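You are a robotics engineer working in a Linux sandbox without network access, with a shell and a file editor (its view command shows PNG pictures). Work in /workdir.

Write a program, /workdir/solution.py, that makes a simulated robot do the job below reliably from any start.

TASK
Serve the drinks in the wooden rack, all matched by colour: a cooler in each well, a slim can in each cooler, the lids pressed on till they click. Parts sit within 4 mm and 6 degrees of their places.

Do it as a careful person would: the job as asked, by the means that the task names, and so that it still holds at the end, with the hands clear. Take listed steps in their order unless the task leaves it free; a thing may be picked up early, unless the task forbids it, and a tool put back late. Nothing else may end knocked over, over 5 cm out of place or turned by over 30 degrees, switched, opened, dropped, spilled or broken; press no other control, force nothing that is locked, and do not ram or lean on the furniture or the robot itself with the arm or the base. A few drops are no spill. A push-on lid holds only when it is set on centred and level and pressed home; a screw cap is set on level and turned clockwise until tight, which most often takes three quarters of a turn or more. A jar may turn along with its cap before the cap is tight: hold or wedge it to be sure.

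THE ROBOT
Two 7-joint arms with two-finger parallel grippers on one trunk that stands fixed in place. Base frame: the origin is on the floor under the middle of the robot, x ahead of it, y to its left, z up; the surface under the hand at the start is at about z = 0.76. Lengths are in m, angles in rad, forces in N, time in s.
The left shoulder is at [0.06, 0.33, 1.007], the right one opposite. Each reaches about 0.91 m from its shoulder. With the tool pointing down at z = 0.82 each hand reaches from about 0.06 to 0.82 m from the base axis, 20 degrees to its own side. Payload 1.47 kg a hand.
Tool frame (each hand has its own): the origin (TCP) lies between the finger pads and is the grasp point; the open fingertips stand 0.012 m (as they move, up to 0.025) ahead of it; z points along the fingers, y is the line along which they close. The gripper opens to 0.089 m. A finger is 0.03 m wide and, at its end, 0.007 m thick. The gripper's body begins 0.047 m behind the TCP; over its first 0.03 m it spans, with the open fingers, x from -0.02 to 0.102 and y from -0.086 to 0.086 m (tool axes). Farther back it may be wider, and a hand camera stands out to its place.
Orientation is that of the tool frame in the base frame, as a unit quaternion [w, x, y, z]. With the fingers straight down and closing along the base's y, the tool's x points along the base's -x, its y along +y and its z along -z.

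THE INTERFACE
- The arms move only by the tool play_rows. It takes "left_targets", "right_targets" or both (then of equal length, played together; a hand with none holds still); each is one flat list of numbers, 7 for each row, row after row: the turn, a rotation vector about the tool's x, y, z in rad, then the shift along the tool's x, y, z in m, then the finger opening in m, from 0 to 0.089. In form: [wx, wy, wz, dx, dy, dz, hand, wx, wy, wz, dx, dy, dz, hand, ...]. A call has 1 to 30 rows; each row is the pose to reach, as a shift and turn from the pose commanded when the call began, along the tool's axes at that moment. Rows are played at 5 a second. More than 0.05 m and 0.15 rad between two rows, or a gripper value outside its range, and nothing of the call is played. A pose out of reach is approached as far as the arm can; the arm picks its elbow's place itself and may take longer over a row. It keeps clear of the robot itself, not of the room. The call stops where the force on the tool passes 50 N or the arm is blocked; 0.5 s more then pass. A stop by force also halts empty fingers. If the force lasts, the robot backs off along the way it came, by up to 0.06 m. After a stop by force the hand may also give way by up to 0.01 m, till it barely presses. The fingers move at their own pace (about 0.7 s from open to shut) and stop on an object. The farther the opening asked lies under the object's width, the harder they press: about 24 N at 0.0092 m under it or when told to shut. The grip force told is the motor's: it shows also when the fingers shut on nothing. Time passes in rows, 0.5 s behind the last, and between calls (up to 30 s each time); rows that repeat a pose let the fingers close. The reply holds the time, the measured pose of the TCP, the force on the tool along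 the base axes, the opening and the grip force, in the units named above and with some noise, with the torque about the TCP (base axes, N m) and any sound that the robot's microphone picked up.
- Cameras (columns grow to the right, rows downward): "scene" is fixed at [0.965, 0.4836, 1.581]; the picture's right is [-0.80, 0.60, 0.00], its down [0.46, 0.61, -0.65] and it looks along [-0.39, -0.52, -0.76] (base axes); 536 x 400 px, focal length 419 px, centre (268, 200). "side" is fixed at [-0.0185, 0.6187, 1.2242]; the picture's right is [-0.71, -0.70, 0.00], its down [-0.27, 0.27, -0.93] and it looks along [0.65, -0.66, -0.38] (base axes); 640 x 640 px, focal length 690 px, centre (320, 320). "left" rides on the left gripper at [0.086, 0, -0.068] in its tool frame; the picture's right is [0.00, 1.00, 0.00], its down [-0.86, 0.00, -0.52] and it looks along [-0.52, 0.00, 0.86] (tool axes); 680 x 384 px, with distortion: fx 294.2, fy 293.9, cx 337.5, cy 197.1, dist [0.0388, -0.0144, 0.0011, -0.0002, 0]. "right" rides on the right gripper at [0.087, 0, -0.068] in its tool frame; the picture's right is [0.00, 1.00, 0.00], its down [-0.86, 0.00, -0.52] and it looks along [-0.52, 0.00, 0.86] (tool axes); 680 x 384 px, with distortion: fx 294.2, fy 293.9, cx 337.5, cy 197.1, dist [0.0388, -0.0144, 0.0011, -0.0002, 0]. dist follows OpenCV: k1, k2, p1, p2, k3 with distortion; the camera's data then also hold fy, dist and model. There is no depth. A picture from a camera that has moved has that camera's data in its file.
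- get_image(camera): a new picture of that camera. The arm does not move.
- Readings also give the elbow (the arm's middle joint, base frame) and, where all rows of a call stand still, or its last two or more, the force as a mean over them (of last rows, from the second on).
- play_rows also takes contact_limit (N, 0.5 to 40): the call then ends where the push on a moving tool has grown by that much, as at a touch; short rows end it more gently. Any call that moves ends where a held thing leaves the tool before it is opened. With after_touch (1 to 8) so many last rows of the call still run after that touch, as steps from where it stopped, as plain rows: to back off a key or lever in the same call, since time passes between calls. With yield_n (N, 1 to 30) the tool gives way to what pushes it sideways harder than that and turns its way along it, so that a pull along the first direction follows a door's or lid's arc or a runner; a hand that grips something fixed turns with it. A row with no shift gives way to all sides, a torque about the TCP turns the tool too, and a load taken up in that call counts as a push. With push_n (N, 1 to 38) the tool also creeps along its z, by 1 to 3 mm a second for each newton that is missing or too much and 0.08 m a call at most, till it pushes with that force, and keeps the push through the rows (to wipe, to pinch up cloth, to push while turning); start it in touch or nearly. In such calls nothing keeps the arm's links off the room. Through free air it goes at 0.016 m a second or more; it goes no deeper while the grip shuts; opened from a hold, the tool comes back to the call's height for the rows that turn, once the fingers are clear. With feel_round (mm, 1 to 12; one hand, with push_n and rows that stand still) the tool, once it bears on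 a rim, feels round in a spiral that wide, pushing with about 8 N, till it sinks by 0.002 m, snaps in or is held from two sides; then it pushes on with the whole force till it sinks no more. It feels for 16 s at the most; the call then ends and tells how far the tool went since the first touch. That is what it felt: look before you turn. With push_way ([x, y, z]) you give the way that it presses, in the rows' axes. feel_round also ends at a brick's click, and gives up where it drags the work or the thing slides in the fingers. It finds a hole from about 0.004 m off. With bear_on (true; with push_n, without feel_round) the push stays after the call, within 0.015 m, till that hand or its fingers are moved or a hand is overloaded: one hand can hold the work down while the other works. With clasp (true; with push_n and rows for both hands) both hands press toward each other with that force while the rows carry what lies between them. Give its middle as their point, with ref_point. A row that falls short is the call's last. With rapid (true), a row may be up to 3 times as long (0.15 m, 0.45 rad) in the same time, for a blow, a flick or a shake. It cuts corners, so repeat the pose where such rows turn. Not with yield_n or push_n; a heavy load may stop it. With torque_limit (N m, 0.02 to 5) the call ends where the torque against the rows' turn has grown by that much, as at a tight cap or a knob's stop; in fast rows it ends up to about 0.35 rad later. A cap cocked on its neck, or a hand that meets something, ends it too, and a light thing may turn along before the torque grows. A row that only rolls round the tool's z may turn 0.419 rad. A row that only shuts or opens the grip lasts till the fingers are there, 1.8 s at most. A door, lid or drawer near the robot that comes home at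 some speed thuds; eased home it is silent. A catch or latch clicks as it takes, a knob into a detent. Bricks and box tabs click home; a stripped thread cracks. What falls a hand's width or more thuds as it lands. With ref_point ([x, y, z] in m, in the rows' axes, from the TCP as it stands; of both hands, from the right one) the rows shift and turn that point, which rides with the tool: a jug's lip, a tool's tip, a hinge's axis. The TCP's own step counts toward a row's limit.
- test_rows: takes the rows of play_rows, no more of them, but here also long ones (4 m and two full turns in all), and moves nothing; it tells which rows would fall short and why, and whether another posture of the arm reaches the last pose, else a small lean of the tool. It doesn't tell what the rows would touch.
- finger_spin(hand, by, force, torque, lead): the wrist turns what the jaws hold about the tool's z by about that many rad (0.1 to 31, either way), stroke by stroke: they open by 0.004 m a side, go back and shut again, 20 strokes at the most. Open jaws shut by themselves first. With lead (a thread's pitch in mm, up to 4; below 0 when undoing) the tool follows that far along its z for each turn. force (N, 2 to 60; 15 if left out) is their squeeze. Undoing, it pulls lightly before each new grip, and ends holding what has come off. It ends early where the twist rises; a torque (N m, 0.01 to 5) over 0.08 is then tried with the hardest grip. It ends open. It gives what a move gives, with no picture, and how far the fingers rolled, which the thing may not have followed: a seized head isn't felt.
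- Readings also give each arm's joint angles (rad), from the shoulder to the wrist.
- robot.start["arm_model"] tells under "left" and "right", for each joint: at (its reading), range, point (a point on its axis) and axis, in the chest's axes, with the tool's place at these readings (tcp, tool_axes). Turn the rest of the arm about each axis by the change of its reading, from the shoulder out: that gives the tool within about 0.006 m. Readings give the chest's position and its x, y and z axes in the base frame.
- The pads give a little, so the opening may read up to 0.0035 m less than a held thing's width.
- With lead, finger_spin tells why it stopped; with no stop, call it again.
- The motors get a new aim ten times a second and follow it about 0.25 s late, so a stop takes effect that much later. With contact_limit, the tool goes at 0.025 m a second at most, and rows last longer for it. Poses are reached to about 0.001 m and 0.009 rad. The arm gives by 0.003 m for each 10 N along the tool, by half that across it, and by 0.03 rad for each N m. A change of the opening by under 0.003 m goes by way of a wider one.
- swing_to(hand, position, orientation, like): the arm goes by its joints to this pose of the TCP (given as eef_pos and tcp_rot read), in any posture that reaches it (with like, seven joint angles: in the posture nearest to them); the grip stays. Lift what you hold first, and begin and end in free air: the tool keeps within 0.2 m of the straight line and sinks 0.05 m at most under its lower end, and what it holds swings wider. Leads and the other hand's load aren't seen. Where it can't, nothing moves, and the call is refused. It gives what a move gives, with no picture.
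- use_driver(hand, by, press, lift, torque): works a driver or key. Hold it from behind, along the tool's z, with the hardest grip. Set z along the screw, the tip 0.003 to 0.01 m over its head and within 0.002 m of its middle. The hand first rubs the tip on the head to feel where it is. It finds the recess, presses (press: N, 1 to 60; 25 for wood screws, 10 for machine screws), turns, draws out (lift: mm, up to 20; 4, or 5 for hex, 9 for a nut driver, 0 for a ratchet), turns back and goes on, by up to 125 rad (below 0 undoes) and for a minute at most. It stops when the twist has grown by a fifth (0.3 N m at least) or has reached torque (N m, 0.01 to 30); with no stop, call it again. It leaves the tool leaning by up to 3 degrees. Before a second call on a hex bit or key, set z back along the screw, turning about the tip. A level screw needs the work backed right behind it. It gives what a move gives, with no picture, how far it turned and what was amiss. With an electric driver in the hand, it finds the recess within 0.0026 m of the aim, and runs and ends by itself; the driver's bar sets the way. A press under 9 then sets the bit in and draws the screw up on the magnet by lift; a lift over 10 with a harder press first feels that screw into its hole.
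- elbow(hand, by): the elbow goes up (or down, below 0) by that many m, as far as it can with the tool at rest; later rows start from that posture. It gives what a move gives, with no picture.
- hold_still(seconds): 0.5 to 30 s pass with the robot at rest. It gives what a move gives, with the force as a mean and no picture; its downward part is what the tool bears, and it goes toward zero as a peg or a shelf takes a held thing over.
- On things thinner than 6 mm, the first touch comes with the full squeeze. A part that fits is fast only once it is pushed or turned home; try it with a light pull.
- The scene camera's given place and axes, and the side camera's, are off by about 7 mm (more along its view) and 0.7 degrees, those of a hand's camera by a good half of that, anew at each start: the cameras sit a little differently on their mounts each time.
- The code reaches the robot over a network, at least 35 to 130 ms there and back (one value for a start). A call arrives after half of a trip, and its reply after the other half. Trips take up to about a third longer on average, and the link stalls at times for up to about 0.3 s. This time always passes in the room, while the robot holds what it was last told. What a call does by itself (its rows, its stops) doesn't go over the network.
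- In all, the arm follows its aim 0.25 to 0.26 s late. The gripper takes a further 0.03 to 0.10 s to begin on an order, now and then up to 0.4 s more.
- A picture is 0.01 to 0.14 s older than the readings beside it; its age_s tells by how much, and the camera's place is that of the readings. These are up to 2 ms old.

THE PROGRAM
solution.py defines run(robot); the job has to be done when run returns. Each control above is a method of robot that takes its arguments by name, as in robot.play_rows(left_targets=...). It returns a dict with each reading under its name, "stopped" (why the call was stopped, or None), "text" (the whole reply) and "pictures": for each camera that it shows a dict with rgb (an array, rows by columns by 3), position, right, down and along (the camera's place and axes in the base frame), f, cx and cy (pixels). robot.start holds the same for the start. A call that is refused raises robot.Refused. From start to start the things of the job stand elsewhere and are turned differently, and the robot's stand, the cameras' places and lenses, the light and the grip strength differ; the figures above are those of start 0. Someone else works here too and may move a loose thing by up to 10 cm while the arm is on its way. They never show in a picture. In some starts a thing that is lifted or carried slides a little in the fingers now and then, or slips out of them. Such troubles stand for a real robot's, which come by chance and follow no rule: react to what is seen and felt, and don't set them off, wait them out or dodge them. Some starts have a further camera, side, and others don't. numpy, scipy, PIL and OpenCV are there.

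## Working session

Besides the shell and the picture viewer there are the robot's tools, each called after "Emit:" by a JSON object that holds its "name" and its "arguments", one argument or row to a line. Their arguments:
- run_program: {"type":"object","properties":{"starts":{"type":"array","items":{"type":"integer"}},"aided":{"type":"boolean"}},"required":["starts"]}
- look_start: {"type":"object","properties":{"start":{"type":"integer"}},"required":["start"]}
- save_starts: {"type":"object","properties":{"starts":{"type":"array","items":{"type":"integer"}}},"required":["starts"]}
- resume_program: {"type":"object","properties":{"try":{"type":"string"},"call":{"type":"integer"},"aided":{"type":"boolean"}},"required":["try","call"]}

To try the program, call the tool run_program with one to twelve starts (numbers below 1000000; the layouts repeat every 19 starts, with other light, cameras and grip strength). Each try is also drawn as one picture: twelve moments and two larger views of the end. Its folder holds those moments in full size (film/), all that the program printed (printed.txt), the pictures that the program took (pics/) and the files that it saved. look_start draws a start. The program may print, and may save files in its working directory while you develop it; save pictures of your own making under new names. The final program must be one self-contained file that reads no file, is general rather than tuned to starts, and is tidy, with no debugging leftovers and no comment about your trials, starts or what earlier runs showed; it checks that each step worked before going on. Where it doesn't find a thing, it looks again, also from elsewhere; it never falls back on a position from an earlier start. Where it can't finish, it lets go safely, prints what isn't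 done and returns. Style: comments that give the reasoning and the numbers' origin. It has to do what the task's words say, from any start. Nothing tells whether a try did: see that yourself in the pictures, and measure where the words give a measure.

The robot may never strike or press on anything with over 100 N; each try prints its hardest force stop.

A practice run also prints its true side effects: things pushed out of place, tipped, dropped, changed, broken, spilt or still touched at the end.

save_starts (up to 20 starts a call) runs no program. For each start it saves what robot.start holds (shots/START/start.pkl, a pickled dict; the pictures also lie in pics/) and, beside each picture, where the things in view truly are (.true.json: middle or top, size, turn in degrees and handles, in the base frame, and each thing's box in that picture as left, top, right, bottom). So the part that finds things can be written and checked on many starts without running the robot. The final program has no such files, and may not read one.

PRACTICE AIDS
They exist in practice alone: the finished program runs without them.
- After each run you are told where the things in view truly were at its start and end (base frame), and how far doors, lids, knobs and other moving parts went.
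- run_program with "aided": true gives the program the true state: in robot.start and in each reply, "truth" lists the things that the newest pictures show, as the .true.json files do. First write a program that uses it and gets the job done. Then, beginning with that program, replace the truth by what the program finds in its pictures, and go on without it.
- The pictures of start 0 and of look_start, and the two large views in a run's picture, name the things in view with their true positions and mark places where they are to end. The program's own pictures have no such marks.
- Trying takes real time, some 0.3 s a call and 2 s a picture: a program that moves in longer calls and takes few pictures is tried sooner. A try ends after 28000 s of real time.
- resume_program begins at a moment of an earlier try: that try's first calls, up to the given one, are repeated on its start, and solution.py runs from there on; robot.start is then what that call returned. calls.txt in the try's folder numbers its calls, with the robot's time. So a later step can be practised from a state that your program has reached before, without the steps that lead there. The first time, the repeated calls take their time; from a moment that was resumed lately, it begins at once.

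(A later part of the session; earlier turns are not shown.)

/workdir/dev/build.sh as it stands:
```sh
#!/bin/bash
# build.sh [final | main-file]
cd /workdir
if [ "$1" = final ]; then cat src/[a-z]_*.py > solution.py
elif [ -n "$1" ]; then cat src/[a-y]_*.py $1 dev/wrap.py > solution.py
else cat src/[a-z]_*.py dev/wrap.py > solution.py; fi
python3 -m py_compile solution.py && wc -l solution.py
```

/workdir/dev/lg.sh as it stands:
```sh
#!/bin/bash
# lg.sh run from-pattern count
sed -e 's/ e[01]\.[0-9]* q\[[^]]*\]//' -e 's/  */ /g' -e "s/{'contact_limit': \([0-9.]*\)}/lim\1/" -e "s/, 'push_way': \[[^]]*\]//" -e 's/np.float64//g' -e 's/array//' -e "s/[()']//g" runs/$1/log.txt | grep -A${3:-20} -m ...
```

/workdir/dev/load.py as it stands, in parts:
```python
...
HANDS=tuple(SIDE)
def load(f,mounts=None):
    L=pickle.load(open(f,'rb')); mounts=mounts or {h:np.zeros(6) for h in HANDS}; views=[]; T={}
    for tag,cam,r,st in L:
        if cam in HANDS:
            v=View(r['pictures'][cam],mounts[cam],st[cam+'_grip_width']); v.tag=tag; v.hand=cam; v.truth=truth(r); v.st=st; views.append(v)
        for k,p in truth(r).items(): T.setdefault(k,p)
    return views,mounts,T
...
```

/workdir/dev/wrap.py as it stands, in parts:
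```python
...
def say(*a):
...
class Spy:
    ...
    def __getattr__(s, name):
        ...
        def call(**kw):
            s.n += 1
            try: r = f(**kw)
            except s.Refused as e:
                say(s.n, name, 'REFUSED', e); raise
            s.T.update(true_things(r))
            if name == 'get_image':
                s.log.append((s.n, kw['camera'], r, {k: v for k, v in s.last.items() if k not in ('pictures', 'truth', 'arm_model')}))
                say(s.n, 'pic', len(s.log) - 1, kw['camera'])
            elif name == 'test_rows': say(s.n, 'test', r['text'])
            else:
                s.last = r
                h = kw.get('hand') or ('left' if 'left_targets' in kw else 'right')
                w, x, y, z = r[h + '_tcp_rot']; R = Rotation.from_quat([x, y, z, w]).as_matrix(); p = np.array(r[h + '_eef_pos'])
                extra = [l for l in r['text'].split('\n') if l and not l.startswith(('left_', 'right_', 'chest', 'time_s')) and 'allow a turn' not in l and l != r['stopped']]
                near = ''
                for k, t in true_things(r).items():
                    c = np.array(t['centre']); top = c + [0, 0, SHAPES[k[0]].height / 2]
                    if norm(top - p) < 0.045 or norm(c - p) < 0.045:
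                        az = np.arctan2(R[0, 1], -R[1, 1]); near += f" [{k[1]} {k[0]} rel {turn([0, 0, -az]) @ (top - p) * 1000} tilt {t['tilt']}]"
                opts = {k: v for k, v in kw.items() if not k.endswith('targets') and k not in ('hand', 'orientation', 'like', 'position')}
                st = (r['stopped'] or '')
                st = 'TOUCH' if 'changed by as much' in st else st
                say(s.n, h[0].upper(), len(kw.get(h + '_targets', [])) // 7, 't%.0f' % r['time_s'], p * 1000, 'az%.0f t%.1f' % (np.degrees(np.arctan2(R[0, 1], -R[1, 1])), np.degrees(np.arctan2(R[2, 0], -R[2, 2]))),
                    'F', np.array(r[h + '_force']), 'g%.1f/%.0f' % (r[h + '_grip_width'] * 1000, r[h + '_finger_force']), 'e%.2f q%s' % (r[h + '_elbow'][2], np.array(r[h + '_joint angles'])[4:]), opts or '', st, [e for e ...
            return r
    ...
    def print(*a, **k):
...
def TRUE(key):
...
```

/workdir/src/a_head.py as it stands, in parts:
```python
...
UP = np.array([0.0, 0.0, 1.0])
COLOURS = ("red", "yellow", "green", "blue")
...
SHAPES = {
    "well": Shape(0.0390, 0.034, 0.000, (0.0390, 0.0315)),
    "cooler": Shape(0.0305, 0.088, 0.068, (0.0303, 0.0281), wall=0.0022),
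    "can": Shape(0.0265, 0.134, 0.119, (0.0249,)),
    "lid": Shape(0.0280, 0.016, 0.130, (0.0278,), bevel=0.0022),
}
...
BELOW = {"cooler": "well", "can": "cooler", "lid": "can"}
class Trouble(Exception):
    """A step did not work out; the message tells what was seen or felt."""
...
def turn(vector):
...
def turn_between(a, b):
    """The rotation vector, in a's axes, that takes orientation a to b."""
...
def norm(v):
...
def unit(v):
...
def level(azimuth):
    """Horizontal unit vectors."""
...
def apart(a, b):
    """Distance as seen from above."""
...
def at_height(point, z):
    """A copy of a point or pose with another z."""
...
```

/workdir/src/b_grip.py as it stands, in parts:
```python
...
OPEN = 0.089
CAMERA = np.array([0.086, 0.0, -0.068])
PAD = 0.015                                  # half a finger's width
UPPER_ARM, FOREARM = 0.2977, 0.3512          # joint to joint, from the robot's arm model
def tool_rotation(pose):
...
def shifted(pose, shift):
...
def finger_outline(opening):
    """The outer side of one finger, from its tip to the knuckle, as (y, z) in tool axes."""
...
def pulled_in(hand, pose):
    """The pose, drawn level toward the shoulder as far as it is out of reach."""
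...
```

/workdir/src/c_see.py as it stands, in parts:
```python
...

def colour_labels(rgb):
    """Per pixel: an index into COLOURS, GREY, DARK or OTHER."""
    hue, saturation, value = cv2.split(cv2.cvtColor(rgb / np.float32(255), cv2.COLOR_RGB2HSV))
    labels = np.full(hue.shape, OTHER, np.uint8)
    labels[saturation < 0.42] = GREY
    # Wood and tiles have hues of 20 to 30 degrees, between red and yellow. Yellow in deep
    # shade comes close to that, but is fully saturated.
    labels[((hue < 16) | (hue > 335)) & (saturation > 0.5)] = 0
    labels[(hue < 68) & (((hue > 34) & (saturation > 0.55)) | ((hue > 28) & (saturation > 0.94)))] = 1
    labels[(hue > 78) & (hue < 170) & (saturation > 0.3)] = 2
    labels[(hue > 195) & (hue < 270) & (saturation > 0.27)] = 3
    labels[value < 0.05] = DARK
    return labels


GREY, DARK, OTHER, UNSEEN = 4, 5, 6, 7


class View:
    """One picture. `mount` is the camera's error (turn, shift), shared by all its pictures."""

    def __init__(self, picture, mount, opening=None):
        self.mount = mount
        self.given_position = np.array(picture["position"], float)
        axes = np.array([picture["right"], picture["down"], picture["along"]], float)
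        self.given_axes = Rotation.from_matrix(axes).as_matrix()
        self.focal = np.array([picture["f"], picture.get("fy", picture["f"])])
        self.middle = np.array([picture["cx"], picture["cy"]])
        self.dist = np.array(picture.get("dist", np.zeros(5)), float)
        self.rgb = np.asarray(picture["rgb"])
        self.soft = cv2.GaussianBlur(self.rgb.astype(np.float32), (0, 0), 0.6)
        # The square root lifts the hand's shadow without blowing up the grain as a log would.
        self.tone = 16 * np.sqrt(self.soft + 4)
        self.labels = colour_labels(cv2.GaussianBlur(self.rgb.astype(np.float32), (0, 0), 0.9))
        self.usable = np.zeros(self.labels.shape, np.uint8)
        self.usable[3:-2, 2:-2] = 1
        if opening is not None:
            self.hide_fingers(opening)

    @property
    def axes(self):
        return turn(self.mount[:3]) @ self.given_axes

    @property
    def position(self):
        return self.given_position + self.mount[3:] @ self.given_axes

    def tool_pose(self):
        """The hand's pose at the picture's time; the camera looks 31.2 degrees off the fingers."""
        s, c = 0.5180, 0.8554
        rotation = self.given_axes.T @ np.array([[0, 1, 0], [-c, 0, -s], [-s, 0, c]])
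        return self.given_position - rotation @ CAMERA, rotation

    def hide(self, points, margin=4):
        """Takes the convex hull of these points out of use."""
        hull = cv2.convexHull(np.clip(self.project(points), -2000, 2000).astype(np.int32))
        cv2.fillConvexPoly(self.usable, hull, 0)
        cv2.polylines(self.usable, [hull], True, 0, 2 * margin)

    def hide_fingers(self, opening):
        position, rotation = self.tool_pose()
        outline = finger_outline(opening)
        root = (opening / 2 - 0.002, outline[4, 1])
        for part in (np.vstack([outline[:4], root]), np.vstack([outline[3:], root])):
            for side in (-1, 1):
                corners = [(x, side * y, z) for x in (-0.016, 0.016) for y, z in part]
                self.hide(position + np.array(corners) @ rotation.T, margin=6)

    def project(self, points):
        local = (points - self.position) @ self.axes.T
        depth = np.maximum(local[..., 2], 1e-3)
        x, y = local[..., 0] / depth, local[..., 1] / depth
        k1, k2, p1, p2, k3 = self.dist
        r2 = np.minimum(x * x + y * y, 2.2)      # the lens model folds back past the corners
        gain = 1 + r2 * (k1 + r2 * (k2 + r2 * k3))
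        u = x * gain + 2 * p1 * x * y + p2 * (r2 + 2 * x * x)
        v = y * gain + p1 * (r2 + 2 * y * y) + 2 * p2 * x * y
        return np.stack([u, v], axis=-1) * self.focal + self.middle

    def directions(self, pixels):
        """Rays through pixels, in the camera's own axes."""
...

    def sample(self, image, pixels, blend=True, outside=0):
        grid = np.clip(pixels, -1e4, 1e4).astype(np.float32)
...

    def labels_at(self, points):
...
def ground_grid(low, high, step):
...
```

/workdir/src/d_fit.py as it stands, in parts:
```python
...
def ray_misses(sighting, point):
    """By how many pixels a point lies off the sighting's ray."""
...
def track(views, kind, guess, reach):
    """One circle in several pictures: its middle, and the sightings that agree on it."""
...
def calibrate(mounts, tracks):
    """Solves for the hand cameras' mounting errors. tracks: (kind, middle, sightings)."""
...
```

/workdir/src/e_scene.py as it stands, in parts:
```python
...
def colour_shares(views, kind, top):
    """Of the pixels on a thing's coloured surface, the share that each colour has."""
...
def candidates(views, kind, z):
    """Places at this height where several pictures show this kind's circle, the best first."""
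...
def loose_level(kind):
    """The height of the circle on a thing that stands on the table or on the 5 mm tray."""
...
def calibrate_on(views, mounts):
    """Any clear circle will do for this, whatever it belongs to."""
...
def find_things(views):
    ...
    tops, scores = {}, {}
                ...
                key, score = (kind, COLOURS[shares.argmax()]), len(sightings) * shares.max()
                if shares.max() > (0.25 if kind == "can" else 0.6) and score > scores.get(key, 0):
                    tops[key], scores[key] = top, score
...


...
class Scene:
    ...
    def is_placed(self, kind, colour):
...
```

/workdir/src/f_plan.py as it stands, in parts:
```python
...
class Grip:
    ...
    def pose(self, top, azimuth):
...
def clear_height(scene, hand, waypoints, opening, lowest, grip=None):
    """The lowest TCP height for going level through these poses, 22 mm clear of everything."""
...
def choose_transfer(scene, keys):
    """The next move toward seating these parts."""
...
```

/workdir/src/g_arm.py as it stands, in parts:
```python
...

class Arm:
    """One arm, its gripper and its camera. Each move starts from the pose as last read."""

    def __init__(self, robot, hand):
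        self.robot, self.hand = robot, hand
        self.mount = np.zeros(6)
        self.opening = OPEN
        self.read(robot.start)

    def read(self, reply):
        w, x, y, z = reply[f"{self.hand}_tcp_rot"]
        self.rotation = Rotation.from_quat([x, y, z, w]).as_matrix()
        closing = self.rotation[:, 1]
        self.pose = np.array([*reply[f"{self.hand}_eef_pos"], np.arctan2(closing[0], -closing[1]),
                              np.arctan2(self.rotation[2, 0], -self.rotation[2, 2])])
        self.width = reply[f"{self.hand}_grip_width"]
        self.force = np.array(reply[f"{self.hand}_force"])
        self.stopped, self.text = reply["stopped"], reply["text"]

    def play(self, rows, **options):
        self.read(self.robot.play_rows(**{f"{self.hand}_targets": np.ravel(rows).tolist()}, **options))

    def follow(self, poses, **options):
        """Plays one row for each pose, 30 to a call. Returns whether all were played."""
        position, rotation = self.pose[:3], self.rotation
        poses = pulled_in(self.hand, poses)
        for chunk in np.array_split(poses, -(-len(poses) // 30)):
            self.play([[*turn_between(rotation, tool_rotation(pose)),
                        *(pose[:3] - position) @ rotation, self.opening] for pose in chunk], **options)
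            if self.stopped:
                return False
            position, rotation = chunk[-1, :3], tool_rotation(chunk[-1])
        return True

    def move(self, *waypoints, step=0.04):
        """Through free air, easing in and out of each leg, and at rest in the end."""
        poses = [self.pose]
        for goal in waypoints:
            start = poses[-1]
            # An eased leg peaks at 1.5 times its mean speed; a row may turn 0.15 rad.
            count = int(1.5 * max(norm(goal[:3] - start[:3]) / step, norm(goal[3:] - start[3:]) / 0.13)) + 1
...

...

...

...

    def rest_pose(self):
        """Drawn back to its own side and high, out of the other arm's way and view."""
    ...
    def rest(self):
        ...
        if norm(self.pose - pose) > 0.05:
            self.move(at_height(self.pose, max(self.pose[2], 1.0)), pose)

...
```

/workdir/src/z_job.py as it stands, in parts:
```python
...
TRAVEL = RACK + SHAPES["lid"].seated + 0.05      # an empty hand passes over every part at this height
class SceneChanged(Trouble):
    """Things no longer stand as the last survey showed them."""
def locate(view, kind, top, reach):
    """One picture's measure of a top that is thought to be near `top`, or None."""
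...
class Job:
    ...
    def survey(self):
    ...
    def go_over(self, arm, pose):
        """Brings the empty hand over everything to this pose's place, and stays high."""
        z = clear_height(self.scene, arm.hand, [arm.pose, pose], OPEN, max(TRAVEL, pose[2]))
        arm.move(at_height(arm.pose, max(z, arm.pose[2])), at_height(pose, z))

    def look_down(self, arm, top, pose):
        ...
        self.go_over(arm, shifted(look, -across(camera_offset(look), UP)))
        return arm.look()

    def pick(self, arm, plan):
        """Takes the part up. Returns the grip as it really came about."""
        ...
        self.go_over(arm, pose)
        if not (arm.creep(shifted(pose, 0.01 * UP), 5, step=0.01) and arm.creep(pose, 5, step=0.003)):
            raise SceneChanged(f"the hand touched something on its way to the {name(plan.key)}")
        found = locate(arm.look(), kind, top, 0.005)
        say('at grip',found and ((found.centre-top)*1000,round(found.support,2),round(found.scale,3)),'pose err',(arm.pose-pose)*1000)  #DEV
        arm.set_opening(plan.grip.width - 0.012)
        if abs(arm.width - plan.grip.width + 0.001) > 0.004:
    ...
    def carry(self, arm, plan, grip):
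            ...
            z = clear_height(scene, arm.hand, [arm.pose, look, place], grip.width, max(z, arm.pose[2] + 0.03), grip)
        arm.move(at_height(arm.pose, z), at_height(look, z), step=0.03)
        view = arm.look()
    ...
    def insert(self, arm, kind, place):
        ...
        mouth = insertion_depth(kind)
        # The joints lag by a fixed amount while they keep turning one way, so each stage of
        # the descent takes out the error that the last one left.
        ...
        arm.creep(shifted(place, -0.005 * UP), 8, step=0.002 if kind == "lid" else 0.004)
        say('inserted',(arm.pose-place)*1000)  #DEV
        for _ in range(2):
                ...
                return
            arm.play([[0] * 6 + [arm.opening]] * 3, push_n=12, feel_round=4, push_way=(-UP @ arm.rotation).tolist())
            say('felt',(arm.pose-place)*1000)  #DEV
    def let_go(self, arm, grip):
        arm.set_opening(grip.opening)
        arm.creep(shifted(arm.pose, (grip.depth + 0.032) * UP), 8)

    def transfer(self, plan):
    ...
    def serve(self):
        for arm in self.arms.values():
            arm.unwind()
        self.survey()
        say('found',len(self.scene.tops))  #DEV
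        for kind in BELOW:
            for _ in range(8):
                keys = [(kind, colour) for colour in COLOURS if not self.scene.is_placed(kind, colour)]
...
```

```bash
cd /workdir; chmod +x dev/lg.sh; dev/lg.sh 009_start26 "seat well, green" 9; dev/lg.sh 009_start26 "seat can, green" 8;  dev/lg.sh 009_start26 "seat can, yellow" 14; cat > dev/mont.py <<'E'
import pickle, sys, numpy as np, cv2
# mont.py run i j k ... : montage of logged pictures (gamma lifted); crop with C=1
import os
L=pickle.load(open(f'/workdir/runs/{sys.argv[1]}/log.pkl','rb'))
ims=[]
for i in map(int,sys.argv[2:]):
    tag,cam,r,st=L[i]; im=r['pictures'][cam]['rgb']
    im=im[:,120:560] if cam in('left','right') and os.environ.get('C') else im
    W=440 if os.environ.get('C') else 680
    out=np.zeros((384,W,3),np.uint8); im=im[:384,:W]; out[:im.shape[0],:im.shape[1]]=((im/255.)**0.65*255)
    cv2.putText(out,f'{i} {cam}',(5,15),0,0.5,(255,255,255)); ims.append(out)
n=3 if os.environ.get('C') else 2
while len(ims)%n: ims.append(ims[0]*0)
cv2.imwrite('/workdir/dev/a.png',np.vstack([np.hstack(ims[i:i+n]) for i in range(0,len(ims),n)])[...,::-1])
E
C=1 python3 dev/mont.py 009_start26 23 25 41 67 68 69
```

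```text
seat well, green moved [-0.6 -0.1 0. ] err [nan nan nan] sup 0.95 scale 1.001
57 R 5 t120 [ 775. -141.5 1007.6] az15 t19.9 F [ 0.1 0.3 -0.7] g58.9/24 [green cooler rel [ 0.8 -0.7 2.4] tilt 0]
58 R 30 t127 [ 776.1 -140.6 891.9] az15 t19.9 F [ 1. -0.3 -0.8] g58.9/25 lim4 [green cooler rel [1. 0.3 3.1] tilt 0]
stage err [ 0.5 0.5 32.3 3.1 -1.8]
59 R 3 t128 [ 775.4 -140.2 882.8] az14 t20.0 F [-0.2 0. -0.3] g58.9/25 lim4 [green cooler rel [0.6 0. 3.2] tilt 0]
stage err [-0.2 0.9 23.2 -5.1 0.1]
60 R 8 t130 [ 775.6 -140.3 874.8] az15 t20.1 F [0.1 1.2 0.8] g58.9/25 lim8 TOUCH [green cooler rel [0.5 0.2 3.2] tilt 2]
inserted [ 0. 0.8 15.2 1. 2.3]
61 R 3 t139 [ 775.6 -137.6 859.8] az15 t21.3 F [-0.5 0.4 0.6] g58.9/25 {push_n: 12, feel_round: 4} stopped in row 3 right hand: it sank and bears again, or is held from two sides; the commanded pose is now the measured one [the right tool went since the first touch: [-0.0006, 0.0028, -0.015]] [green
felt [ 0. 3.5 0.2 -1.6 22.7]
seat can, green moved [-0.3 -0.1 0. ] err [-0.2 -1.9 0. ] sup 0.99 scale 0.986
198 R 6 t439 [ 775.4 -141.5 964.3] az14 t16.3 F [ 0. -0.3 0. ] g54.9/28 [green lid rel [ 1.7 0.1 -10.3] tilt 0]
199 R 4 t441 [ 776.3 -141.6 952.1] az15 t16.4 F [-0.5 0.2 -0.5] g54.9/28 lim4 [green can rel [ 1.1 1.4 -39.1] tilt 0] [green lid rel [ 1.8 0.1 -10.1] tilt 0]
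stage err [-0.1 0.4 17.2 3. 0.6]
200 R 3 t442 [ 777. -142.7 943.4] az15 t16.4 F [-0.3 -0.6 0. ] g54.9/28 lim4 [green can rel [ 0.7 2.6 -30.4] tilt 0] [green lid rel [ 1.1 0.4 -10.4] tilt 0]
stage err [ 0.6 -0.7 8.5 3. 0.6]
201 R 7 t444 [ 776.8 -141.8 938.7] az15 t16.5 F [-0.2 0.5 0.6] g54.9/28 lim8 TOUCH [green can rel [ 0.7 1.7 -25.7] tilt 0] [green lid rel [ 1.4 0.5 -9.7] tilt 1]
inserted [0.4 0.2 3.8 2.7 2.3]
202 R 3 t450 [ 777. -142.7 934.5] az15 t17.5 F [-0.3 -0.7 0.6] g54.9/28 {push_n: 12, feel_round: 4} stopped in row 3 right hand: it sank and bears again, or is held from two sides; the commanded pose is now the measured one [the right tool went since the first touch: [0.0001, -0.0009, -0.0038], hear
seat can, yellow moved [ 0.7 -0.2 0. ] err [ 0.9 -1.7 0. ] sup 0.98 scale 0.987
254 L 6 t559 [ 677.7 -236.4 976.2] az-43 t36.9 F [-0.4 -0.6 0.1] g55.1/27 [yellow lid rel [ 7. 0.2 -13.2] tilt 0]
255 L 6 t561 [ 676.7 -234.8 954.6] az-43 t36.9 F [ 0.7 0.2 -0.2] g55.1/28 lim4 [yellow can rel [ 6. -0.2 -41.6] tilt 0] [yellow lid rel [ 7.4 -0.2 -13.6] tilt 0]
stage err [-0.3 1.3 17.1 0.5 4.4]
256 L 3 t562 [ 677.1 -236.7 946.1] az-43 t36.4 F [ 0.8 -0.7 1. ] g55.1/27 lim4 [yellow can rel [ 4.4 0.9 -33.1] tilt 0] [yellow lid rel [ 6.5 0.1 -13.1] tilt 0]
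stage err [ 0.1 -0.6 8.6 0.5 -3.8]
257 L 7 t564 [ 677. -236.9 941.8] az-43 t36.8 F [-0.2 -0.1 0.5] g55.1/28 lim8 TOUCH [yellow can rel [ 5.1 1.8 -28.8] tilt 0] [yellow lid rel [ 7.1 -0.4 -12.8] tilt 1]
inserted [-0. -0.8 4.3 0.3 2.6]
258 L 3 t581 [ 676.5 -237.2 941.1] az-43 t37.2 F [1.2 0.4 7.6] g55.1/28 {push_n: 12, feel_round: 4} [the left tool went since the first touch: [-0.0005, -0.0001, -0.0009]] [yellow can rel [ 3.1 1.8 -28.1] tilt 0] [yellow lid rel [ 7.3 0.2 -13.1] tilt 3]
felt [-0.5 -1.1 3.6 -3.1 9.7]
259 L 3 t598 [ 676.5 -236.8 941. ] az-44 t37.3 F [-0.1 -0.2 8.5] g55.1/28 {push_n: 12, feel_round: 4} [the left tool went since the first touch: [0.0, 0.0004, -0.0001]] [yellow can rel [ 2.7 2.3 -28. ] tilt 1] [yellow lid rel [ 7.6 0.1 -13. ] tilt 3]
felt [ -0.5 -0.7 3.5 -24.3 11.1]
260 L 1 t600 [ 676.5 -236.7 940.1] az-44 t37.3 F [-0.1 0. 0.1] g70.1/0 [yellow can rel [ 3.4 1.5 -27.1] tilt 0] [yellow lid rel [ 6.9 -0.7 -13.1] tilt 8]
261 L 4 t601 [ 675.8 -235.9 950.1] az-43 t36.5 F [-0.2 0.2 0.6] g70.1/0 lim8 [yellow can rel [ 4.5 1.4 -37.1] tilt 0] [yellow lid rel [ 8. -0.9 -23.1] tilt 8]
262 L 5 t603 [ 660.4 -222.9 994. ] az-43 t36.6 F [ 0.4 -1.5 -0.4] g70.1/0 
```

View /workdir/dev/a.png

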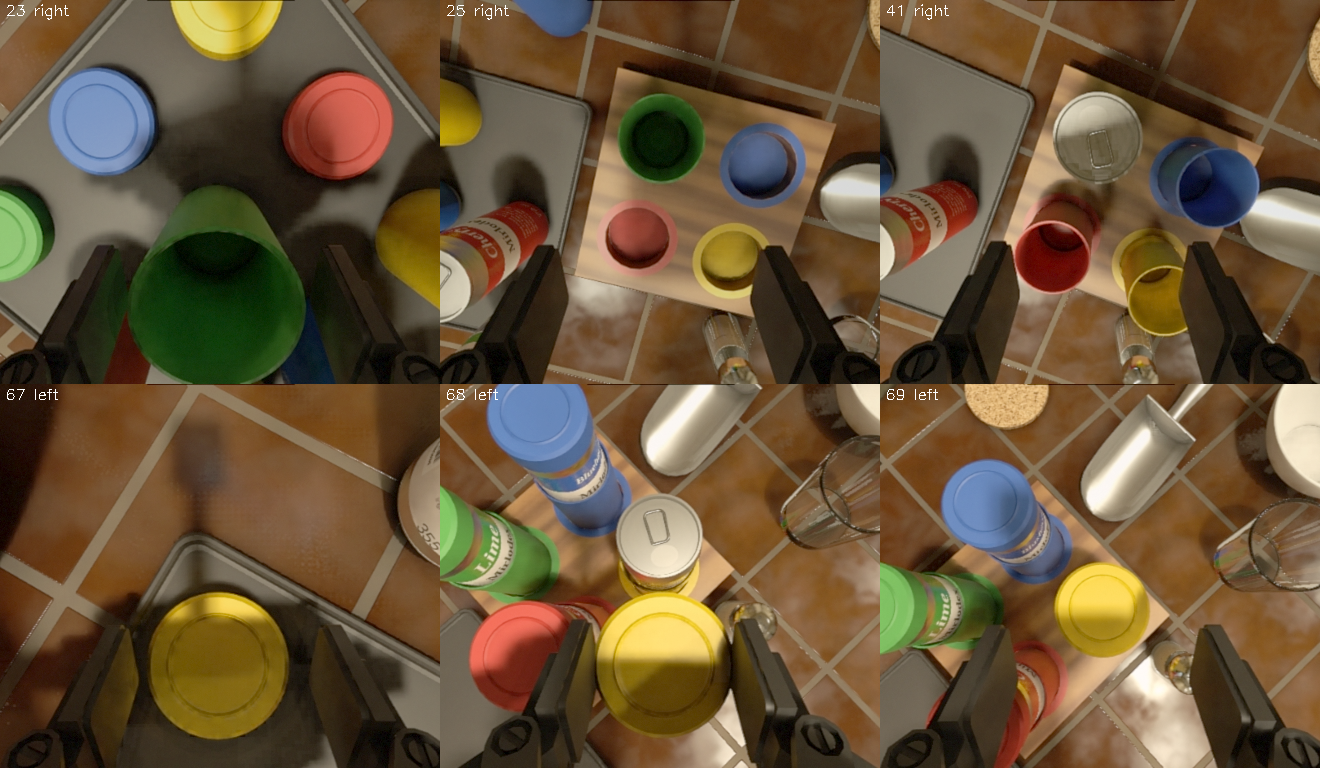

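```bash
cd /workdir; cat > dev/t7.py <<'E'
from load import *
for run in ('009_start26','009_start38','009_start23'):
  views,mounts,T=load(f'runs/{run}/log.pkl')
  for h in HANDS:
    A=[];B=[];W=[]
    for v in views:
        if v.hand!=h: continue
        w,x,y,z=v.st[h+'_tcp_rot'];R=Rotation.from_quat([x,y,z,w]).as_matrix()
        A.append(np.hstack([R,np.eye(3)]));B.append(v.given_position-v.st[h+'_eef_pos']);W.append(turn_between(R,v.tool_pose()[1]))
    A=np.vstack(A);B=np.concatenate(B);s=np.linalg.lstsq(A,B,rcond=None)[0]
    print(run,h,s*1000,'res',(A@s-B).std()*1000,'rot',np.mean(W,0)*1000,np.std(W,0)*1000)
E
python3 dev/t7.py
```

```text
009_start26 left [ 86.45   0.04 -67.46   0.36  -1.2    1.02] res 0.1552554752466742 rot [-1.77  2.2   0.86] [1.1  1.14 0.66]
009_start26 right [ 86.58   0.03 -67.8   -0.23   0.04   0.61] res 0.1486574115948247 rot [-2.76  1.03  0.71] [0.86 0.95 0.99]
009_start38 left [ 86.45   0.02 -67.76  -0.72  -0.67   0.56] res 0.1726991632638629 rot [-0.71  1.26  0.09] [1.12 0.86 0.78]
009_start38 right [ 86.52  -0.04 -67.95   0.07   0.24   0.44] res 0.17454951143317077 rot [-0.63  0.97 -0.39] [0.94 0.87 0.9 ]
009_start23 left [ 86.33  -0.18 -67.56  -0.24   0.97   0.98] res 0.13967496672158689 rot [ 0.79  2.28 -0.04] [0.91 0.63 0.85]
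009_start23 right [ 86.39  -0.03 -67.41   0.18  -0.03   1.02] res 0.16324543018138682 rot [-0.11  2.26 -0.36] [1.07 1.02 0.9 ]
```

```bash
cd /workdir; cat > dev/t8.py <<'E'
from load import *
from layouts import layout
for run in ('009_start26','009_start38','009_start23','008_start29','008_start34'):
  views,mounts,T=load(f'runs/{run}/log.pkl'); views=views[:22]
  calibrate_on(views,list(mounts.values()))
  T={k:p for k,p in T.items() if k[0]!='well'}
  S={k:track(views,k[0],p-SHAPES[k[0]].bevel*UP,0.004)[1] for k,p in T.items()}
  keys=list(T)
  for h in HANDS:
    A=[];B=[]
    for v in views:
        if v.hand!=h: continue
        w,x,y,z=v.st[h+'_tcp_rot'];R=Rotation.from_quat([x,y,z,w]).as_matrix();v.R=R
        A.append(np.hstack([R,np.eye(3)]));B.append(v.given_position-v.st[h+'_eef_pos'])
    b=np.linalg.lstsq(np.vstack(A),np.concatenate(B),rcond=None)[0][3:]
    ss=[(i,s) for i,k in enumerate(keys) for s in S[k] if s.view.hand==h]
    idx=np.array([i for i,s in ss]);GA=np.array([s.view.given_axes for i,s in ss]);GP=np.array([s.view.given_position for i,s in ss]);fl=np.array([s.ray[:2]/s.ray[2] for i,s in ss])
    P0=np.array([T[k]-SHAPES[k[0]].bevel*UP for k in keys])
    out=f'{run} {h} b={b*1000}'
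    for free in (0,1):
        def f(x):
            P=P0+x[12:].reshape(-1,3)+free*x[6:9]+free*np.cross(x[9:12],P0-P0.mean(0))
            l=np.einsum('nij,nj->ni',GA,P[idx]-GP)-x[3:6]; l=Rotation.from_rotvec(x[:3]).apply(l)
            return np.r_[((l[:,:2]/l[:,2:]-fl)*294).ravel(),x[12:]*0.15/0.0003,x[6:12]*1]
        r=least_squares(f,np.zeros(12+P0.size),x_scale=0.001,loss='soft_l1',f_scale=0.3)
        out+=f' | cost {r.cost:.2f}'+(f' base {r.x[6:9]*1000} rot {r.x[9:12]*1000}' if free else '')
    print(out,len(ss))
E
python3 dev/t8.py
```

```text
009_start26 left b=[ 0.41 -1.18  0.66] | cost 3.47 | cost 0.69 base [ 0.76 -1.94  0.44] rot [-1.62 -0.89 -0.  ] 70
009_start26 right b=[ 0.02 -0.13 -0.2 ] | cost 0.60 | cost 0.28 base [ 0.04 -0.84 -0.1 ] rot [-1.4  -0.39  0.24] 35
009_start38 left b=[-0.71 -0.85  1.23] | cost 3.36 | cost 2.67 base [-0.68 -0.73  0.42] rot [-0.17 -3.62  1.1 ] 76
009_start38 right b=[0.12 0.28 0.27] | cost 0.47 | cost 0.29 base [ 0.31 -0.03  1.55] rot [ 1.59 -2.64  0.35] 27
009_start23 left b=[-0.24  0.92  0.99] | cost 3.00 | cost 1.19 base [-0.03  1.07  1.71] rot [-0.15 -0.72 -2.01] 86
009_start23 right b=[ 0.18 -0.07  0.91] | cost 0.02 | cost 0.00 base [-0.17 -6.62  1.81] rot [ 2.25 -1.32 -5.57] 10
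008_start29 left b=[ 0.06 -1.02  0.23] | cost 1.88 | cost 0.66 base [-0.68 -1.4   1.48] rot [-1.13  1.57  0.58] 60
008_start29 right b=[-0.15 -0.12  0.21] | cost 0.63 | cost 0.28 base [-0.57 -0.36  0.37] rot [0.56 2.16 1.36] 47
008_start34 left b=[ 0.7  -0.59  0.44] | cost 2.02 | cost 1.02 base [ 0.9  -0.48  0.52] rot [ 0.25 -1.04 -0.1 ] 75
008_start34 right b=[-0.19 -0.07 -0.02] | cost 0.33 | cost 0.21 base [ 0.21 -0.55  0.7 ] rot [ 0.98 -0.23 -0.15] 27
```

```bash
cd /workdir; cat > dev/t8.py <<'E'
from load import *
s_,c_=0.5180,0.8554
M=np.array([[0,1,0],[-c_,0,-s_],[-s_,0,c_]])
for run in ('009_start26','009_start38','009_start23','008_start29','008_start34','009_start22'):
  for mode in ('given','pos','both'):
    views,mounts,T=load(f'runs/{run}/log.pkl'); views=views[:22]
    for v in views:
        h=v.hand; w,x,y,z=v.st[h+'_tcp_rot'];R=Rotation.from_quat([x,y,z,w]).as_matrix()
        if mode=='both': v.given_axes=Rotation.from_matrix(M@R.T).as_matrix()
        if mode!='given': v.given_position=np.array(v.st[h+'_eef_pos'])+v.tool_pose()[1]@CAMERA
    P={k:p-SHAPES[k[0]].bevel*UP for k,p in T.items()}; Q=P
    for reach in (0.008,):
        tr=[(k[0],*track(views,k[0],p,reach)) for k,p in Q.items()]
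        calibrate(list(mounts.values()),tr)
    tr=[track(views,k[0],p,0.004) for k,p in P.items()]
    E=np.array([t[0]-p for t,p in zip(tr,P.values())])*1000
    px=[norm(ray_misses(s,t[0])) for t in tr for s in t[1]]
    print(run,mode,'mean',E.mean(0),'sd',E.std(0),'px',np.percentile(px,[50,75,90]))
E
python3 dev/t8.py
```

```text
009_start26 given mean [ 0.71 -1.74 -0.22] sd [0.17 0.16 0.29] px [0.16 0.23 0.3 ]
009_start26 pos mean [ 0.39 -0.75 -0.34] sd [0.18 0.21 0.32] px [0.13 0.19 0.24]
009_start26 both mean [-0.03 -0.15 -0.37] sd [0.3  0.22 0.25] px [0.23 0.32 0.44]
009_start38 given mean [-0.25 -0.42 -0.3 ] sd [0.3  0.31 0.41] px [0.16 0.22 0.33]
009_start38 pos mean [ 0.01  0.15 -0.16] sd [0.28 0.28 0.19] px [0.13 0.2  0.24]
009_start38 both mean [-0.05  0.15 -0.09] sd [0.35 0.32 0.2 ] px [0.27 0.35 0.48]
009_start23 given mean [0.51 1.12 0.18] sd [0.31 0.32 0.16] px [0.17 0.25 0.31]
009_start23 pos mean [ 0.44  0.11 -0.14] sd [0.26 0.15 0.2 ] px [0.13 0.18 0.23]
009_start23 both mean [ 0.07  0.14 -0.04] sd [0.2  0.17 0.22] px [0.2  0.29 0.45]
008_start29 given mean [-0.48 -0.71 -0.02] sd [0.3  0.26 0.15] px [0.12 0.19 0.3 ]
008_start29 pos mean [-0.33 -0.28  0.1 ] sd [0.31 0.23 0.15] px [0.12 0.19 0.24]
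008_start29 both mean [0.02 0.01 0.23] sd [0.29 0.28 0.2 ] px [0.28 0.4  0.55]
008_start34 given mean [ 0.72 -0.55  0.17] sd [0.06 0.1  0.17] px [0.15 0.21 0.29]
008_start34 pos mean [ 0.34 -0.01 -0.28] sd [0.11 0.15 0.16] px [0.14 0.23 0.27]
008_start34 both mean [0.01 0.07 0.02] sd [0.28 0.14 0.28] px [0.23 0.4  0.52]
009_start22 given mean [-0.38 -0.75  0.11] sd [0.38 0.32 0.2 ] px [0.16 0.28 0.36]
009_start22 pos mean [ 0.06 -0.13 -0.25] sd [0.37 0.3  0.17] px [0.12 0.2  0.26]
009_start22 both mean [ 0.41  0.07 -0.65] sd [0.42 0.34 0.32] px [0.25 0.38 0.51]
```

```bash
cd /workdir; python3 - <<'E'
p='/workdir/src/c_see.py'
s=open(p).read()
a=s.index('class View:'); b=s.index('    def project')
s=s[:a]+'''class View:
    """A hand camera's picture. `mount` is the camera's error (turn, shift), shared by all its pictures.

    The camera's place is worked out from the tool's reading rather than taken from the picture:
    the two differ by about a millimetre, and it is the tool that has to meet the part.
    """

    def __init__(self, picture, mount, tool_position, tool_axes, opening):
        self.mount = mount
        self.given_position = tool_position + tool_axes @ CAMERA
        self.given_axes = CAMERA_AXES @ tool_axes.T
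        self.focal = np.array([picture["f"], picture.get("fy", picture["f"])])
        self.middle = np.array([picture["cx"], picture["cy"]])
        self.dist = np.array(picture.get("dist", np.zeros(5)), float)
        rgb = np.asarray(picture["rgb"], np.float32)
        self.soft = cv2.GaussianBlur(rgb, (0, 0), 0.6)
        # The square root lifts the hand's shadow without blowing up the grain as a log would.
        self.tone = 16 * np.sqrt(self.soft + 4)
        self.labels = colour_labels(cv2.GaussianBlur(rgb, (0, 0), 0.9))
        self.usable = np.zeros(self.labels.shape, np.uint8)
        self.usable[3:-2, 2:-2] = 1
        outline = finger_outline(opening)
        root = (opening / 2 - 0.002, outline[4, 1])
        for part, side in itertools.product((outline[:4], outline[3:]), (-1, 1)):
            corners = [(x, side * y, z) for x in (-0.016, 0.016) for y, z in (*part, root)]
            self.hide(tool_position + np.array(corners) @ tool_axes.T, margin=6)

    @property
    def axes(self):
        return turn(self.mount[:3]) @ self.given_axes

    @property
    def position(self):
        return self.given_position + self.mount[3:] @ self.given_axes

    def hide(self, points, margin=4):
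        """Takes the convex hull of these points out of use."""
        hull = cv2.convexHull(np.clip(self.project(points), -2000, 2000).astype(np.int32))
        cv2.fillConvexPoly(self.usable, hull, 0)
        cv2.polylines(self.usable, [hull], True, 0, 2 * margin)

'''+s[b:]
a=s.index('    def directions'); b=s.index('    def sample')
s=s[:a]+s[b:]
s=s.replace('''

GREY, DARK, OTHER, UNSEEN = 4, 5, 6, 7
''','').replace('''def colour_labels''','''GREY, DARK, OTHER, UNSEEN = 4, 5, 6, 7


def colour_labels''')
open(p,'w').write(s)
p='/workdir/src/b_grip.py'
s=open(p).read()
s=s.replace('''CAMERA = np.array([0.086, 0.0, -0.068])
''','''CAMERA = np.array([0.0865, 0.0, -0.068])
CAMERA_AXES = np.array([[0, 1, 0], [-0.85536, 0, -0.51803], [-0.51803, 0, 0.85536]])
''')
open(p,'w').write(s)

p='/workdir/src/g_arm.py'
s=open(p).read()
a=s.index('class Arm:'); b=s.index('    def rest_pose')
s=s[:a]+'''class Arm:
    """One arm, its gripper and its camera.

    Rows count from the commanded pose, which is not told, so `aim` keeps track of it. Starting
    from the measured pose instead would add the joints' hunting of one move to the next.
    """

    def __init__(self, robot, hand):
        self.robot, self.hand = robot, hand
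        self.mount = np.zeros(6)
        self.opening = OPEN
        self.read(robot.start)

    def read(self, reply):
        w, x, y, z = reply[f"{self.hand}_tcp_rot"]
        self.axes = Rotation.from_quat([x, y, z, w]).as_matrix()
        closing = self.axes[:, 1]
        self.pose = np.array([*reply[f"{self.hand}_eef_pos"], np.arctan2(closing[0], -closing[1]),
                              np.arctan2(self.axes[2, 0], -self.axes[2, 2])])
        self.aim, self.aim_axes = self.pose, self.axes
        self.width = reply[f"{self.hand}_grip_width"]
        self.force = np.array(reply[f"{self.hand}_force"])
        self.stopped, self.text = reply["stopped"], reply["text"]

    def play(self, poses, **options):
        rows = [[*turn_between(self.aim_axes, tool_rotation(pose)),
                 *(pose[:3] - self.aim[:3]) @ self.aim_axes, self.opening] for pose in poses]
        self.read(self.robot.play_rows(**{f"{self.hand}_targets": np.ravel(rows).tolist()}, **options))

    def follow(self, poses, **options):
        """Plays one row for each pose, 30 to a call. Returns whether all were played."""
        for chunk in np.array_split(pulled_in(self.hand, poses), -(-len(poses) // 30)):
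            self.play(chunk, **options)
            if self.stopped:
                return False
            if "out of reach" not in self.text:
                self.aim, self.aim_axes = chunk[-1], tool_rotation(chunk[-1])
        say('   e',(self.pose-self.aim)*1000,'roll %.1f'%(self.axes[2,1]*1000))  #DEV
        return True

    def settle(self):
        """Takes a quarter of the present error as lasting, so that no offset builds up in `aim`."""
        self.aim = self.aim + 0.25 * (self.pose - self.aim)
        self.aim_axes = self.aim_axes @ turn(0.25 * turn_between(self.aim_axes, self.axes))

    def move(self, *waypoints, step=0.04):
        """Through free air, easing in and out of each leg, and at rest in the end."""
        poses = [self.aim]
        for goal in waypoints:
            start = poses[-1]
            # An eased leg peaks at 1.5 times its mean speed; a row may turn 0.15 rad.
            count = int(1.5 * max(norm(goal[:3] - start[:3]) / step, norm(goal[3:] - start[3:]) / 0.13)) + 1
            poses += [start + (goal - start) * k * k * (3 - 2 * k) for k in np.arange(1, count + 1) / count]
        if not self.follow(poses[1:] + poses[-1:] * 2):
            raise Trouble(f"the {self.hand} hand was {self.stopped}")
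        if norm(self.pose[:3] - pulled_in(self.hand, poses[-1])[:3]) > 0.012:
            raise Trouble(f"the {self.hand} hand fell short of its goal")
        self.settle()

    def creep(self, goal, limit, step=0.005):
        """A slow, straight move that ends at a touch. Returns whether it got there."""
        count = int(norm(goal[:3] - self.aim[:3]) / step) + 1
        arrived = self.follow(np.linspace(self.aim, goal, count + 1)[1:], contact_limit=limit)
        if self.stopped and "left the tool" in self.stopped:
            raise Trouble(f"the {self.hand} hand lost what it held")
        return arrived

    def set_opening(self, opening):
        self.opening = min(opening, OPEN)
        aim = self.aim, self.aim_axes
        self.read(self.robot.play_rows(**{f"{self.hand}_targets": [0.0] * 6 + [self.opening]}))
        if not self.stopped:
            self.aim, self.aim_axes = aim

    def push(self, force, **options):
        """Presses straight down from where the tool stands."""
        self.play([self.aim] * 3, push_n=force, push_way=(-UP @ self.aim_axes).tolist(), **options)

    def look(self):
        picture = self.robot.get_image(camera=self.hand)["pictures"][self.hand]
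        return View(picture, self.mount, self.pose[:3], self.axes, self.width)

'''+s[b:]
s=s.replace("self.move(at_height(self.pose, max(self.pose[2], 1.0)), pose)","self.move(at_height(self.aim, max(self.aim[2], 1.0)), pose)")
open(p,'w').write(s)

p='/workdir/dev/load.py'
s=open(p).read()
s=s.replace("v=View(r['pictures'][cam],mounts[cam],st[cam+'_grip_width']);","w,x,y,z=st[cam+'_tcp_rot'];R=Rotation.from_quat([x,y,z,w]).as_matrix(); v=View(r['pictures'][cam],mounts[cam],np.array(st[cam+'_eef_pos']),R,st[cam+'_grip_width']); v.rgb=r['pictures'][cam]['rgb']; v.R=R; v.tcp=np.array(st[cam+'_eef_pos']); v.full=r.get('truth');")
open(p,'w').write(s)
E
cat > dev/t9.py <<'E'
from load import *
views,mounts,T=load('runs/009_start38/log.pkl'); views=views[:22]
calibrate_on(views,list(mounts.values()))
print(T['lid','yellow'])
for g in candidates(views,'lid',loose_level('lid')):
    p,S=track(views,'lid',g,0.005); print(g*1000,p*1000,len(S),sum(norm(ray_misses(s,p))<1 for s in S),colour_shares(views,'lid',p))
p=T['lid','yellow']
cv2.imwrite('dev/a.png',np.hstack([cv2.resize(v.sample(v.rgb,v.project(ground_grid(p[:2]-0.06,p[:2]+0.06,0.001)+p[2]*UP)),None,fx=1,fy=1) for v in views[:11]])[...,::-1])
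E
python3 dev/t9.py
```

```text
[0.73 0.3  0.78]
[734.  304.  776.8] [733.15 302.66 779.33] 11 11 [0.   0.27 0.   0.  ]
[734.  214.  776.8] [732.99 212.66 778.71] 10 10 [0.88 0.05 0.01 0.  ]
[548.  304.  776.8] [549.1  303.14 778.79] 9 8 [0.08 0.   0.91 0.  ]
[ 690.  -186.   776.8] [ 689.31 -185.07  778.39] 7 5 [0. 1. 0. 0.]
[642.  304.  776.8] [641.2  302.99 778.6 ] 7 7 [0.   0.   0.15 0.85]
[ 784.  -188.   776.8] [ 784.76 -186.77  778.49] 5 4 [0. 0. 0. 1.]
[692.  -90.  776.8] [691.17 -88.6  778.02] 9 3 [0.96 0.   0.   0.  ]
[788.  -90.  776.8] [785.92 -90.65 779.1 ] 5 3 [0.   0.   0.99 0.01]
```

```bash
cd /workdir; cat > dev/t9.py <<'E'
from load import *
st={}
for f in sorted(glob.glob('runs/00[489]*/log.pkl')):
    views,mounts,T=load(f); views=views[:22]
    for k,p in T.items():
        if k[0]=='can': continue
        radii = {"well": (0.034, 0.036), "cooler": (0.025,), "lid": (0.01, 0.02)}[k[0]]
        pts=p+np.array([r * level(np.linspace(0, 6, 16)) for r in radii])
        for v in views:
            if (v.labels_at(pts)==UNSEEN).any() or unit(v.position-p)[2]<0.93: continue
            c=np.median(v.sample(v.soft,v.project(pts)).reshape(-1,3),0)
            h=cv2.cvtColor(np.float32([[c]])/255,cv2.COLOR_RGB2HSV)[0,0]
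            st.setdefault(k,[]).append([h[0] if h[0]<300 else h[0]-360,h[1],h[2]])
            if '009_start38' in f and k==('lid','yellow'): print(c,h)
for k in sorted(st): print(k,len(st[k]),*[np.percentile(np.array(st[k])[:,i],[0,3,50,97,100]) for i in range(3)])
E
python3 dev/t9.py; python3 dev/mont.py 009_start38 2 3
```

```text
[242.36 249.36 142.22] [63.92  0.43  0.98]
[244.73 252.46 161.43] [65.09  0.36  0.99]
[254.78 254.73 146.28] [59.98  0.43  1.  ]
[254.39 238.45  98.12] [53.88  0.61  1.  ]
('cooler', 'blue') 22 [216.68 217.1  223.16 255.07 268.98] [0.35 0.37 0.64 0.78 0.79] [0.16 0.17 0.31 0.46 0.48]
('cooler', 'green') 40 [ 90.2   95.4  103.02 110.78 112.1 ] [0.48 0.51 0.7  0.88 0.9 ] [0.14 0.14 0.31 0.43 0.43]
('cooler', 'red') 32 [3.26 3.35 5.31 7.72 8.43] [0.6  0.66 0.85 0.92 0.93] [0.29 0.29 0.43 0.7  0.72]
('cooler', 'yellow') 31 [33.39 33.45 41.38 45.92 47.55] [0.83 0.83 0.98 1.   1.  ] [0.35 0.36 0.55 0.76 0.77]
('lid', 'blue') 58 [218.97 219.96 222.14 225.44 226.24] [0.33 0.34 0.49 0.59 0.6 ] [0.29 0.44 0.72 0.87 0.95]
('lid', 'green') 48 [ 93.64  94.6  101.28 105.73 107.53] [0.38 0.44 0.54 0.67 0.69] [0.27 0.3  0.73 0.89 0.93]
('lid', 'red') 50 [4.6  4.64 5.97 8.02 8.2 ] [0.5  0.56 0.72 0.84 0.9 ] [0.38 0.44 0.88 1.   1.  ]
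('lid', 'yellow') 44 [40.42 40.96 47.04 62.78 65.09] [0.36 0.43 0.75 0.97 0.97] [0.42 0.44 0.92 1.   1.  ]
('well', 'blue') 33 [214.56 215.66 224.17 239.5  247.41] [0.08 0.14 0.43 0.5  0.51] [0.26 0.27 0.41 0.68 0.7 ]
('well', 'green') 35 [51.14 71.55 94.39 99.49 99.85] [0.49 0.49 0.58 0.64 0.65] [0.31 0.33 0.52 0.66 0.7 ]
('well', 'red') 53 [ 5.11  5.72  8.6  14.2  16.29] [0.41 0.57 0.69 0.82 0.83] [0.43 0.48 0.77 0.99 0.99]
('well', 'yellow') 45 [38.22 38.48 43.75 50.68 50.91] [0.48 0.52 0.77 0.84 0.88] [0.56 0.57 0.84 1.   1.  ]
```

View /workdir/dev/a.png

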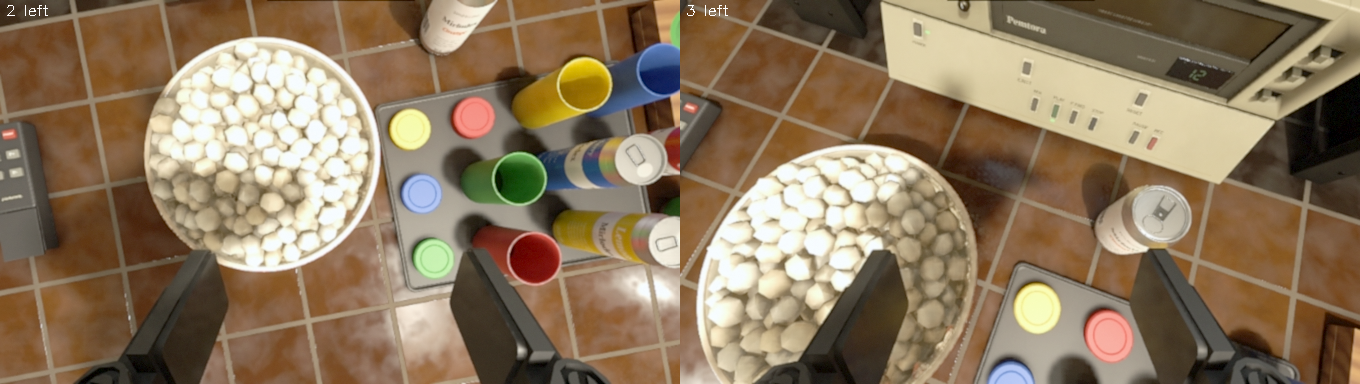

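```bash
cd /workdir; python3 - <<'E'
p='/workdir/src/c_see.py'
s=open(p).read()
a=s.index('    # Wood and tiles'); b=s.index('    labels[value < 0.05]')
s=s[:a]+'''    # Wood and tiles have hues of 20 to 30 degrees, between red and yellow. Yellow in deep shade
    # comes close to that, but is fully saturated. In glare the strong channels clip: colours
    # pale, and yellow goes to 60 degrees.
    glare = (value > 0.9) & (saturation > 0.25)
    labels[((hue < 16) | (hue > 335)) & ((saturation > 0.5) | (glare & (hue < 11)))] = 0
    labels[(hue < 72) & (((hue > 34) & (saturation > 0.55)) | ((hue > 28) & (saturation > 0.94))
                         | ((hue > 48) & glare))] = 1
    labels[(hue > 76) & (hue < 170) & (saturation > 0.22)] = 2
    labels[(hue > 195) & (hue < 275) & (saturation > 0.2)] = 3
'''+s[b:]
open(p,'w').write(s)
p='/workdir/src/e_scene.py'
s=open(p).read()
s=s.replace('''shares.max() > (0.25 if kind == "can" else 0.6) and''','''shares.max() > max(0.25, 0.6 * shares.sum()) and''')
open(p,'w').write(s)
p='/workdir/src/z_job.py'
s=open(p).read()
s=s.replace("clear_height(self.scene, arm.hand, [arm.pose, pose]","clear_height(self.scene, arm.hand, [arm.aim, pose]").replace("arm.move(at_height(arm.pose, max(z, arm.pose[2])), at_height(pose, z))","arm.move(at_height(arm.aim, max(z, arm.aim[2])), at_height(pose, z))")
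s=s.replace("if not (arm.creep(shifted(pose, 0.01 * UP), 5, step=0.01) and arm.creep(pose, 5, step=0.003)):","if not arm.creep(pose, 5, step=0.008):")
s=s.replace('''        found = locate(arm.look(), kind, top, 0.005)
        say('at grip',found and ((found.centre-top)*1000,round(found.support,2),round(found.scale,3)),'pose err',(arm.pose-pose)*1000)  #DEV
''','''        arm.look()
        if apart(TRUE(plan.key),top)>0.004: raise SceneChanged('moved (truth)')  #DEV
''')
s=s.replace("arm.move(at_height(arm.pose, z), at_height(look, z), step=0.03)","arm.move(at_height(arm.aim, z), at_height(look, z), step=0.03)")
a=s.index("        # The joints lag"); b=s.index("        say('inserted'")
s=s[:a]+'''        if arm.creep(shifted(place, (mouth + 0.004) * UP), 4, step=0.008):
            arm.creep(shifted(place, -0.005 * UP), 10, step=0.002 if kind == "lid" else 0.004)
'''+s[b:]
s=s.replace("arm.play([[0] * 6 + [arm.opening]] * 3, push_n=12, feel_round=4, push_way=(-UP @ arm.rotation).tolist())","arm.push(12, feel_round=4)")
s=s.replace("arm.creep(shifted(arm.pose, (grip.depth + 0.032) * UP), 8)","arm.creep(shifted(arm.aim, (grip.depth + 0.032) * UP), 8)")
a=s.index("        for kind in BELOW:\n            for _ in range(8)"); b=s.index("        for arm in self.arms.values():\n            arm.rest()\n\n\n")
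s=s[:a]+'''        troubles = 0
        for _ in range(30):
            keys = [[(kind, colour) for colour in COLOURS if not self.scene.is_placed(kind, colour)] for kind in BELOW]
            keys = next((k for k in keys if k), None)
            if not keys:
                break
            if any(key not in self.scene.tops for key in keys):
                print('missing', [key for key in keys if key not in self.scene.tops]); SPY.get_image(camera='scene')
                break
            plan = choose_transfer(self.scene, keys)
            try:
                self.transfer(plan)
            except Trouble as trouble:
                print(str(trouble)[:90])
                troubles += 1
                arm = self.arms[plan.hand]
                arm.look()
                say('TRUTH',SPY.T[plan.key])
                if troubles > 4: break
                arm.set_opening(plan.grip.opening)
                arm.creep(at_height(arm.aim, max(arm.aim[2], TRAVEL)), 8, step=0.01)
                arm.opening = OPEN
                self.survey()
'''+s[b:]
open(p,'w').write(s)
E
dev/build.sh
```

```text
1160 solution.py
```

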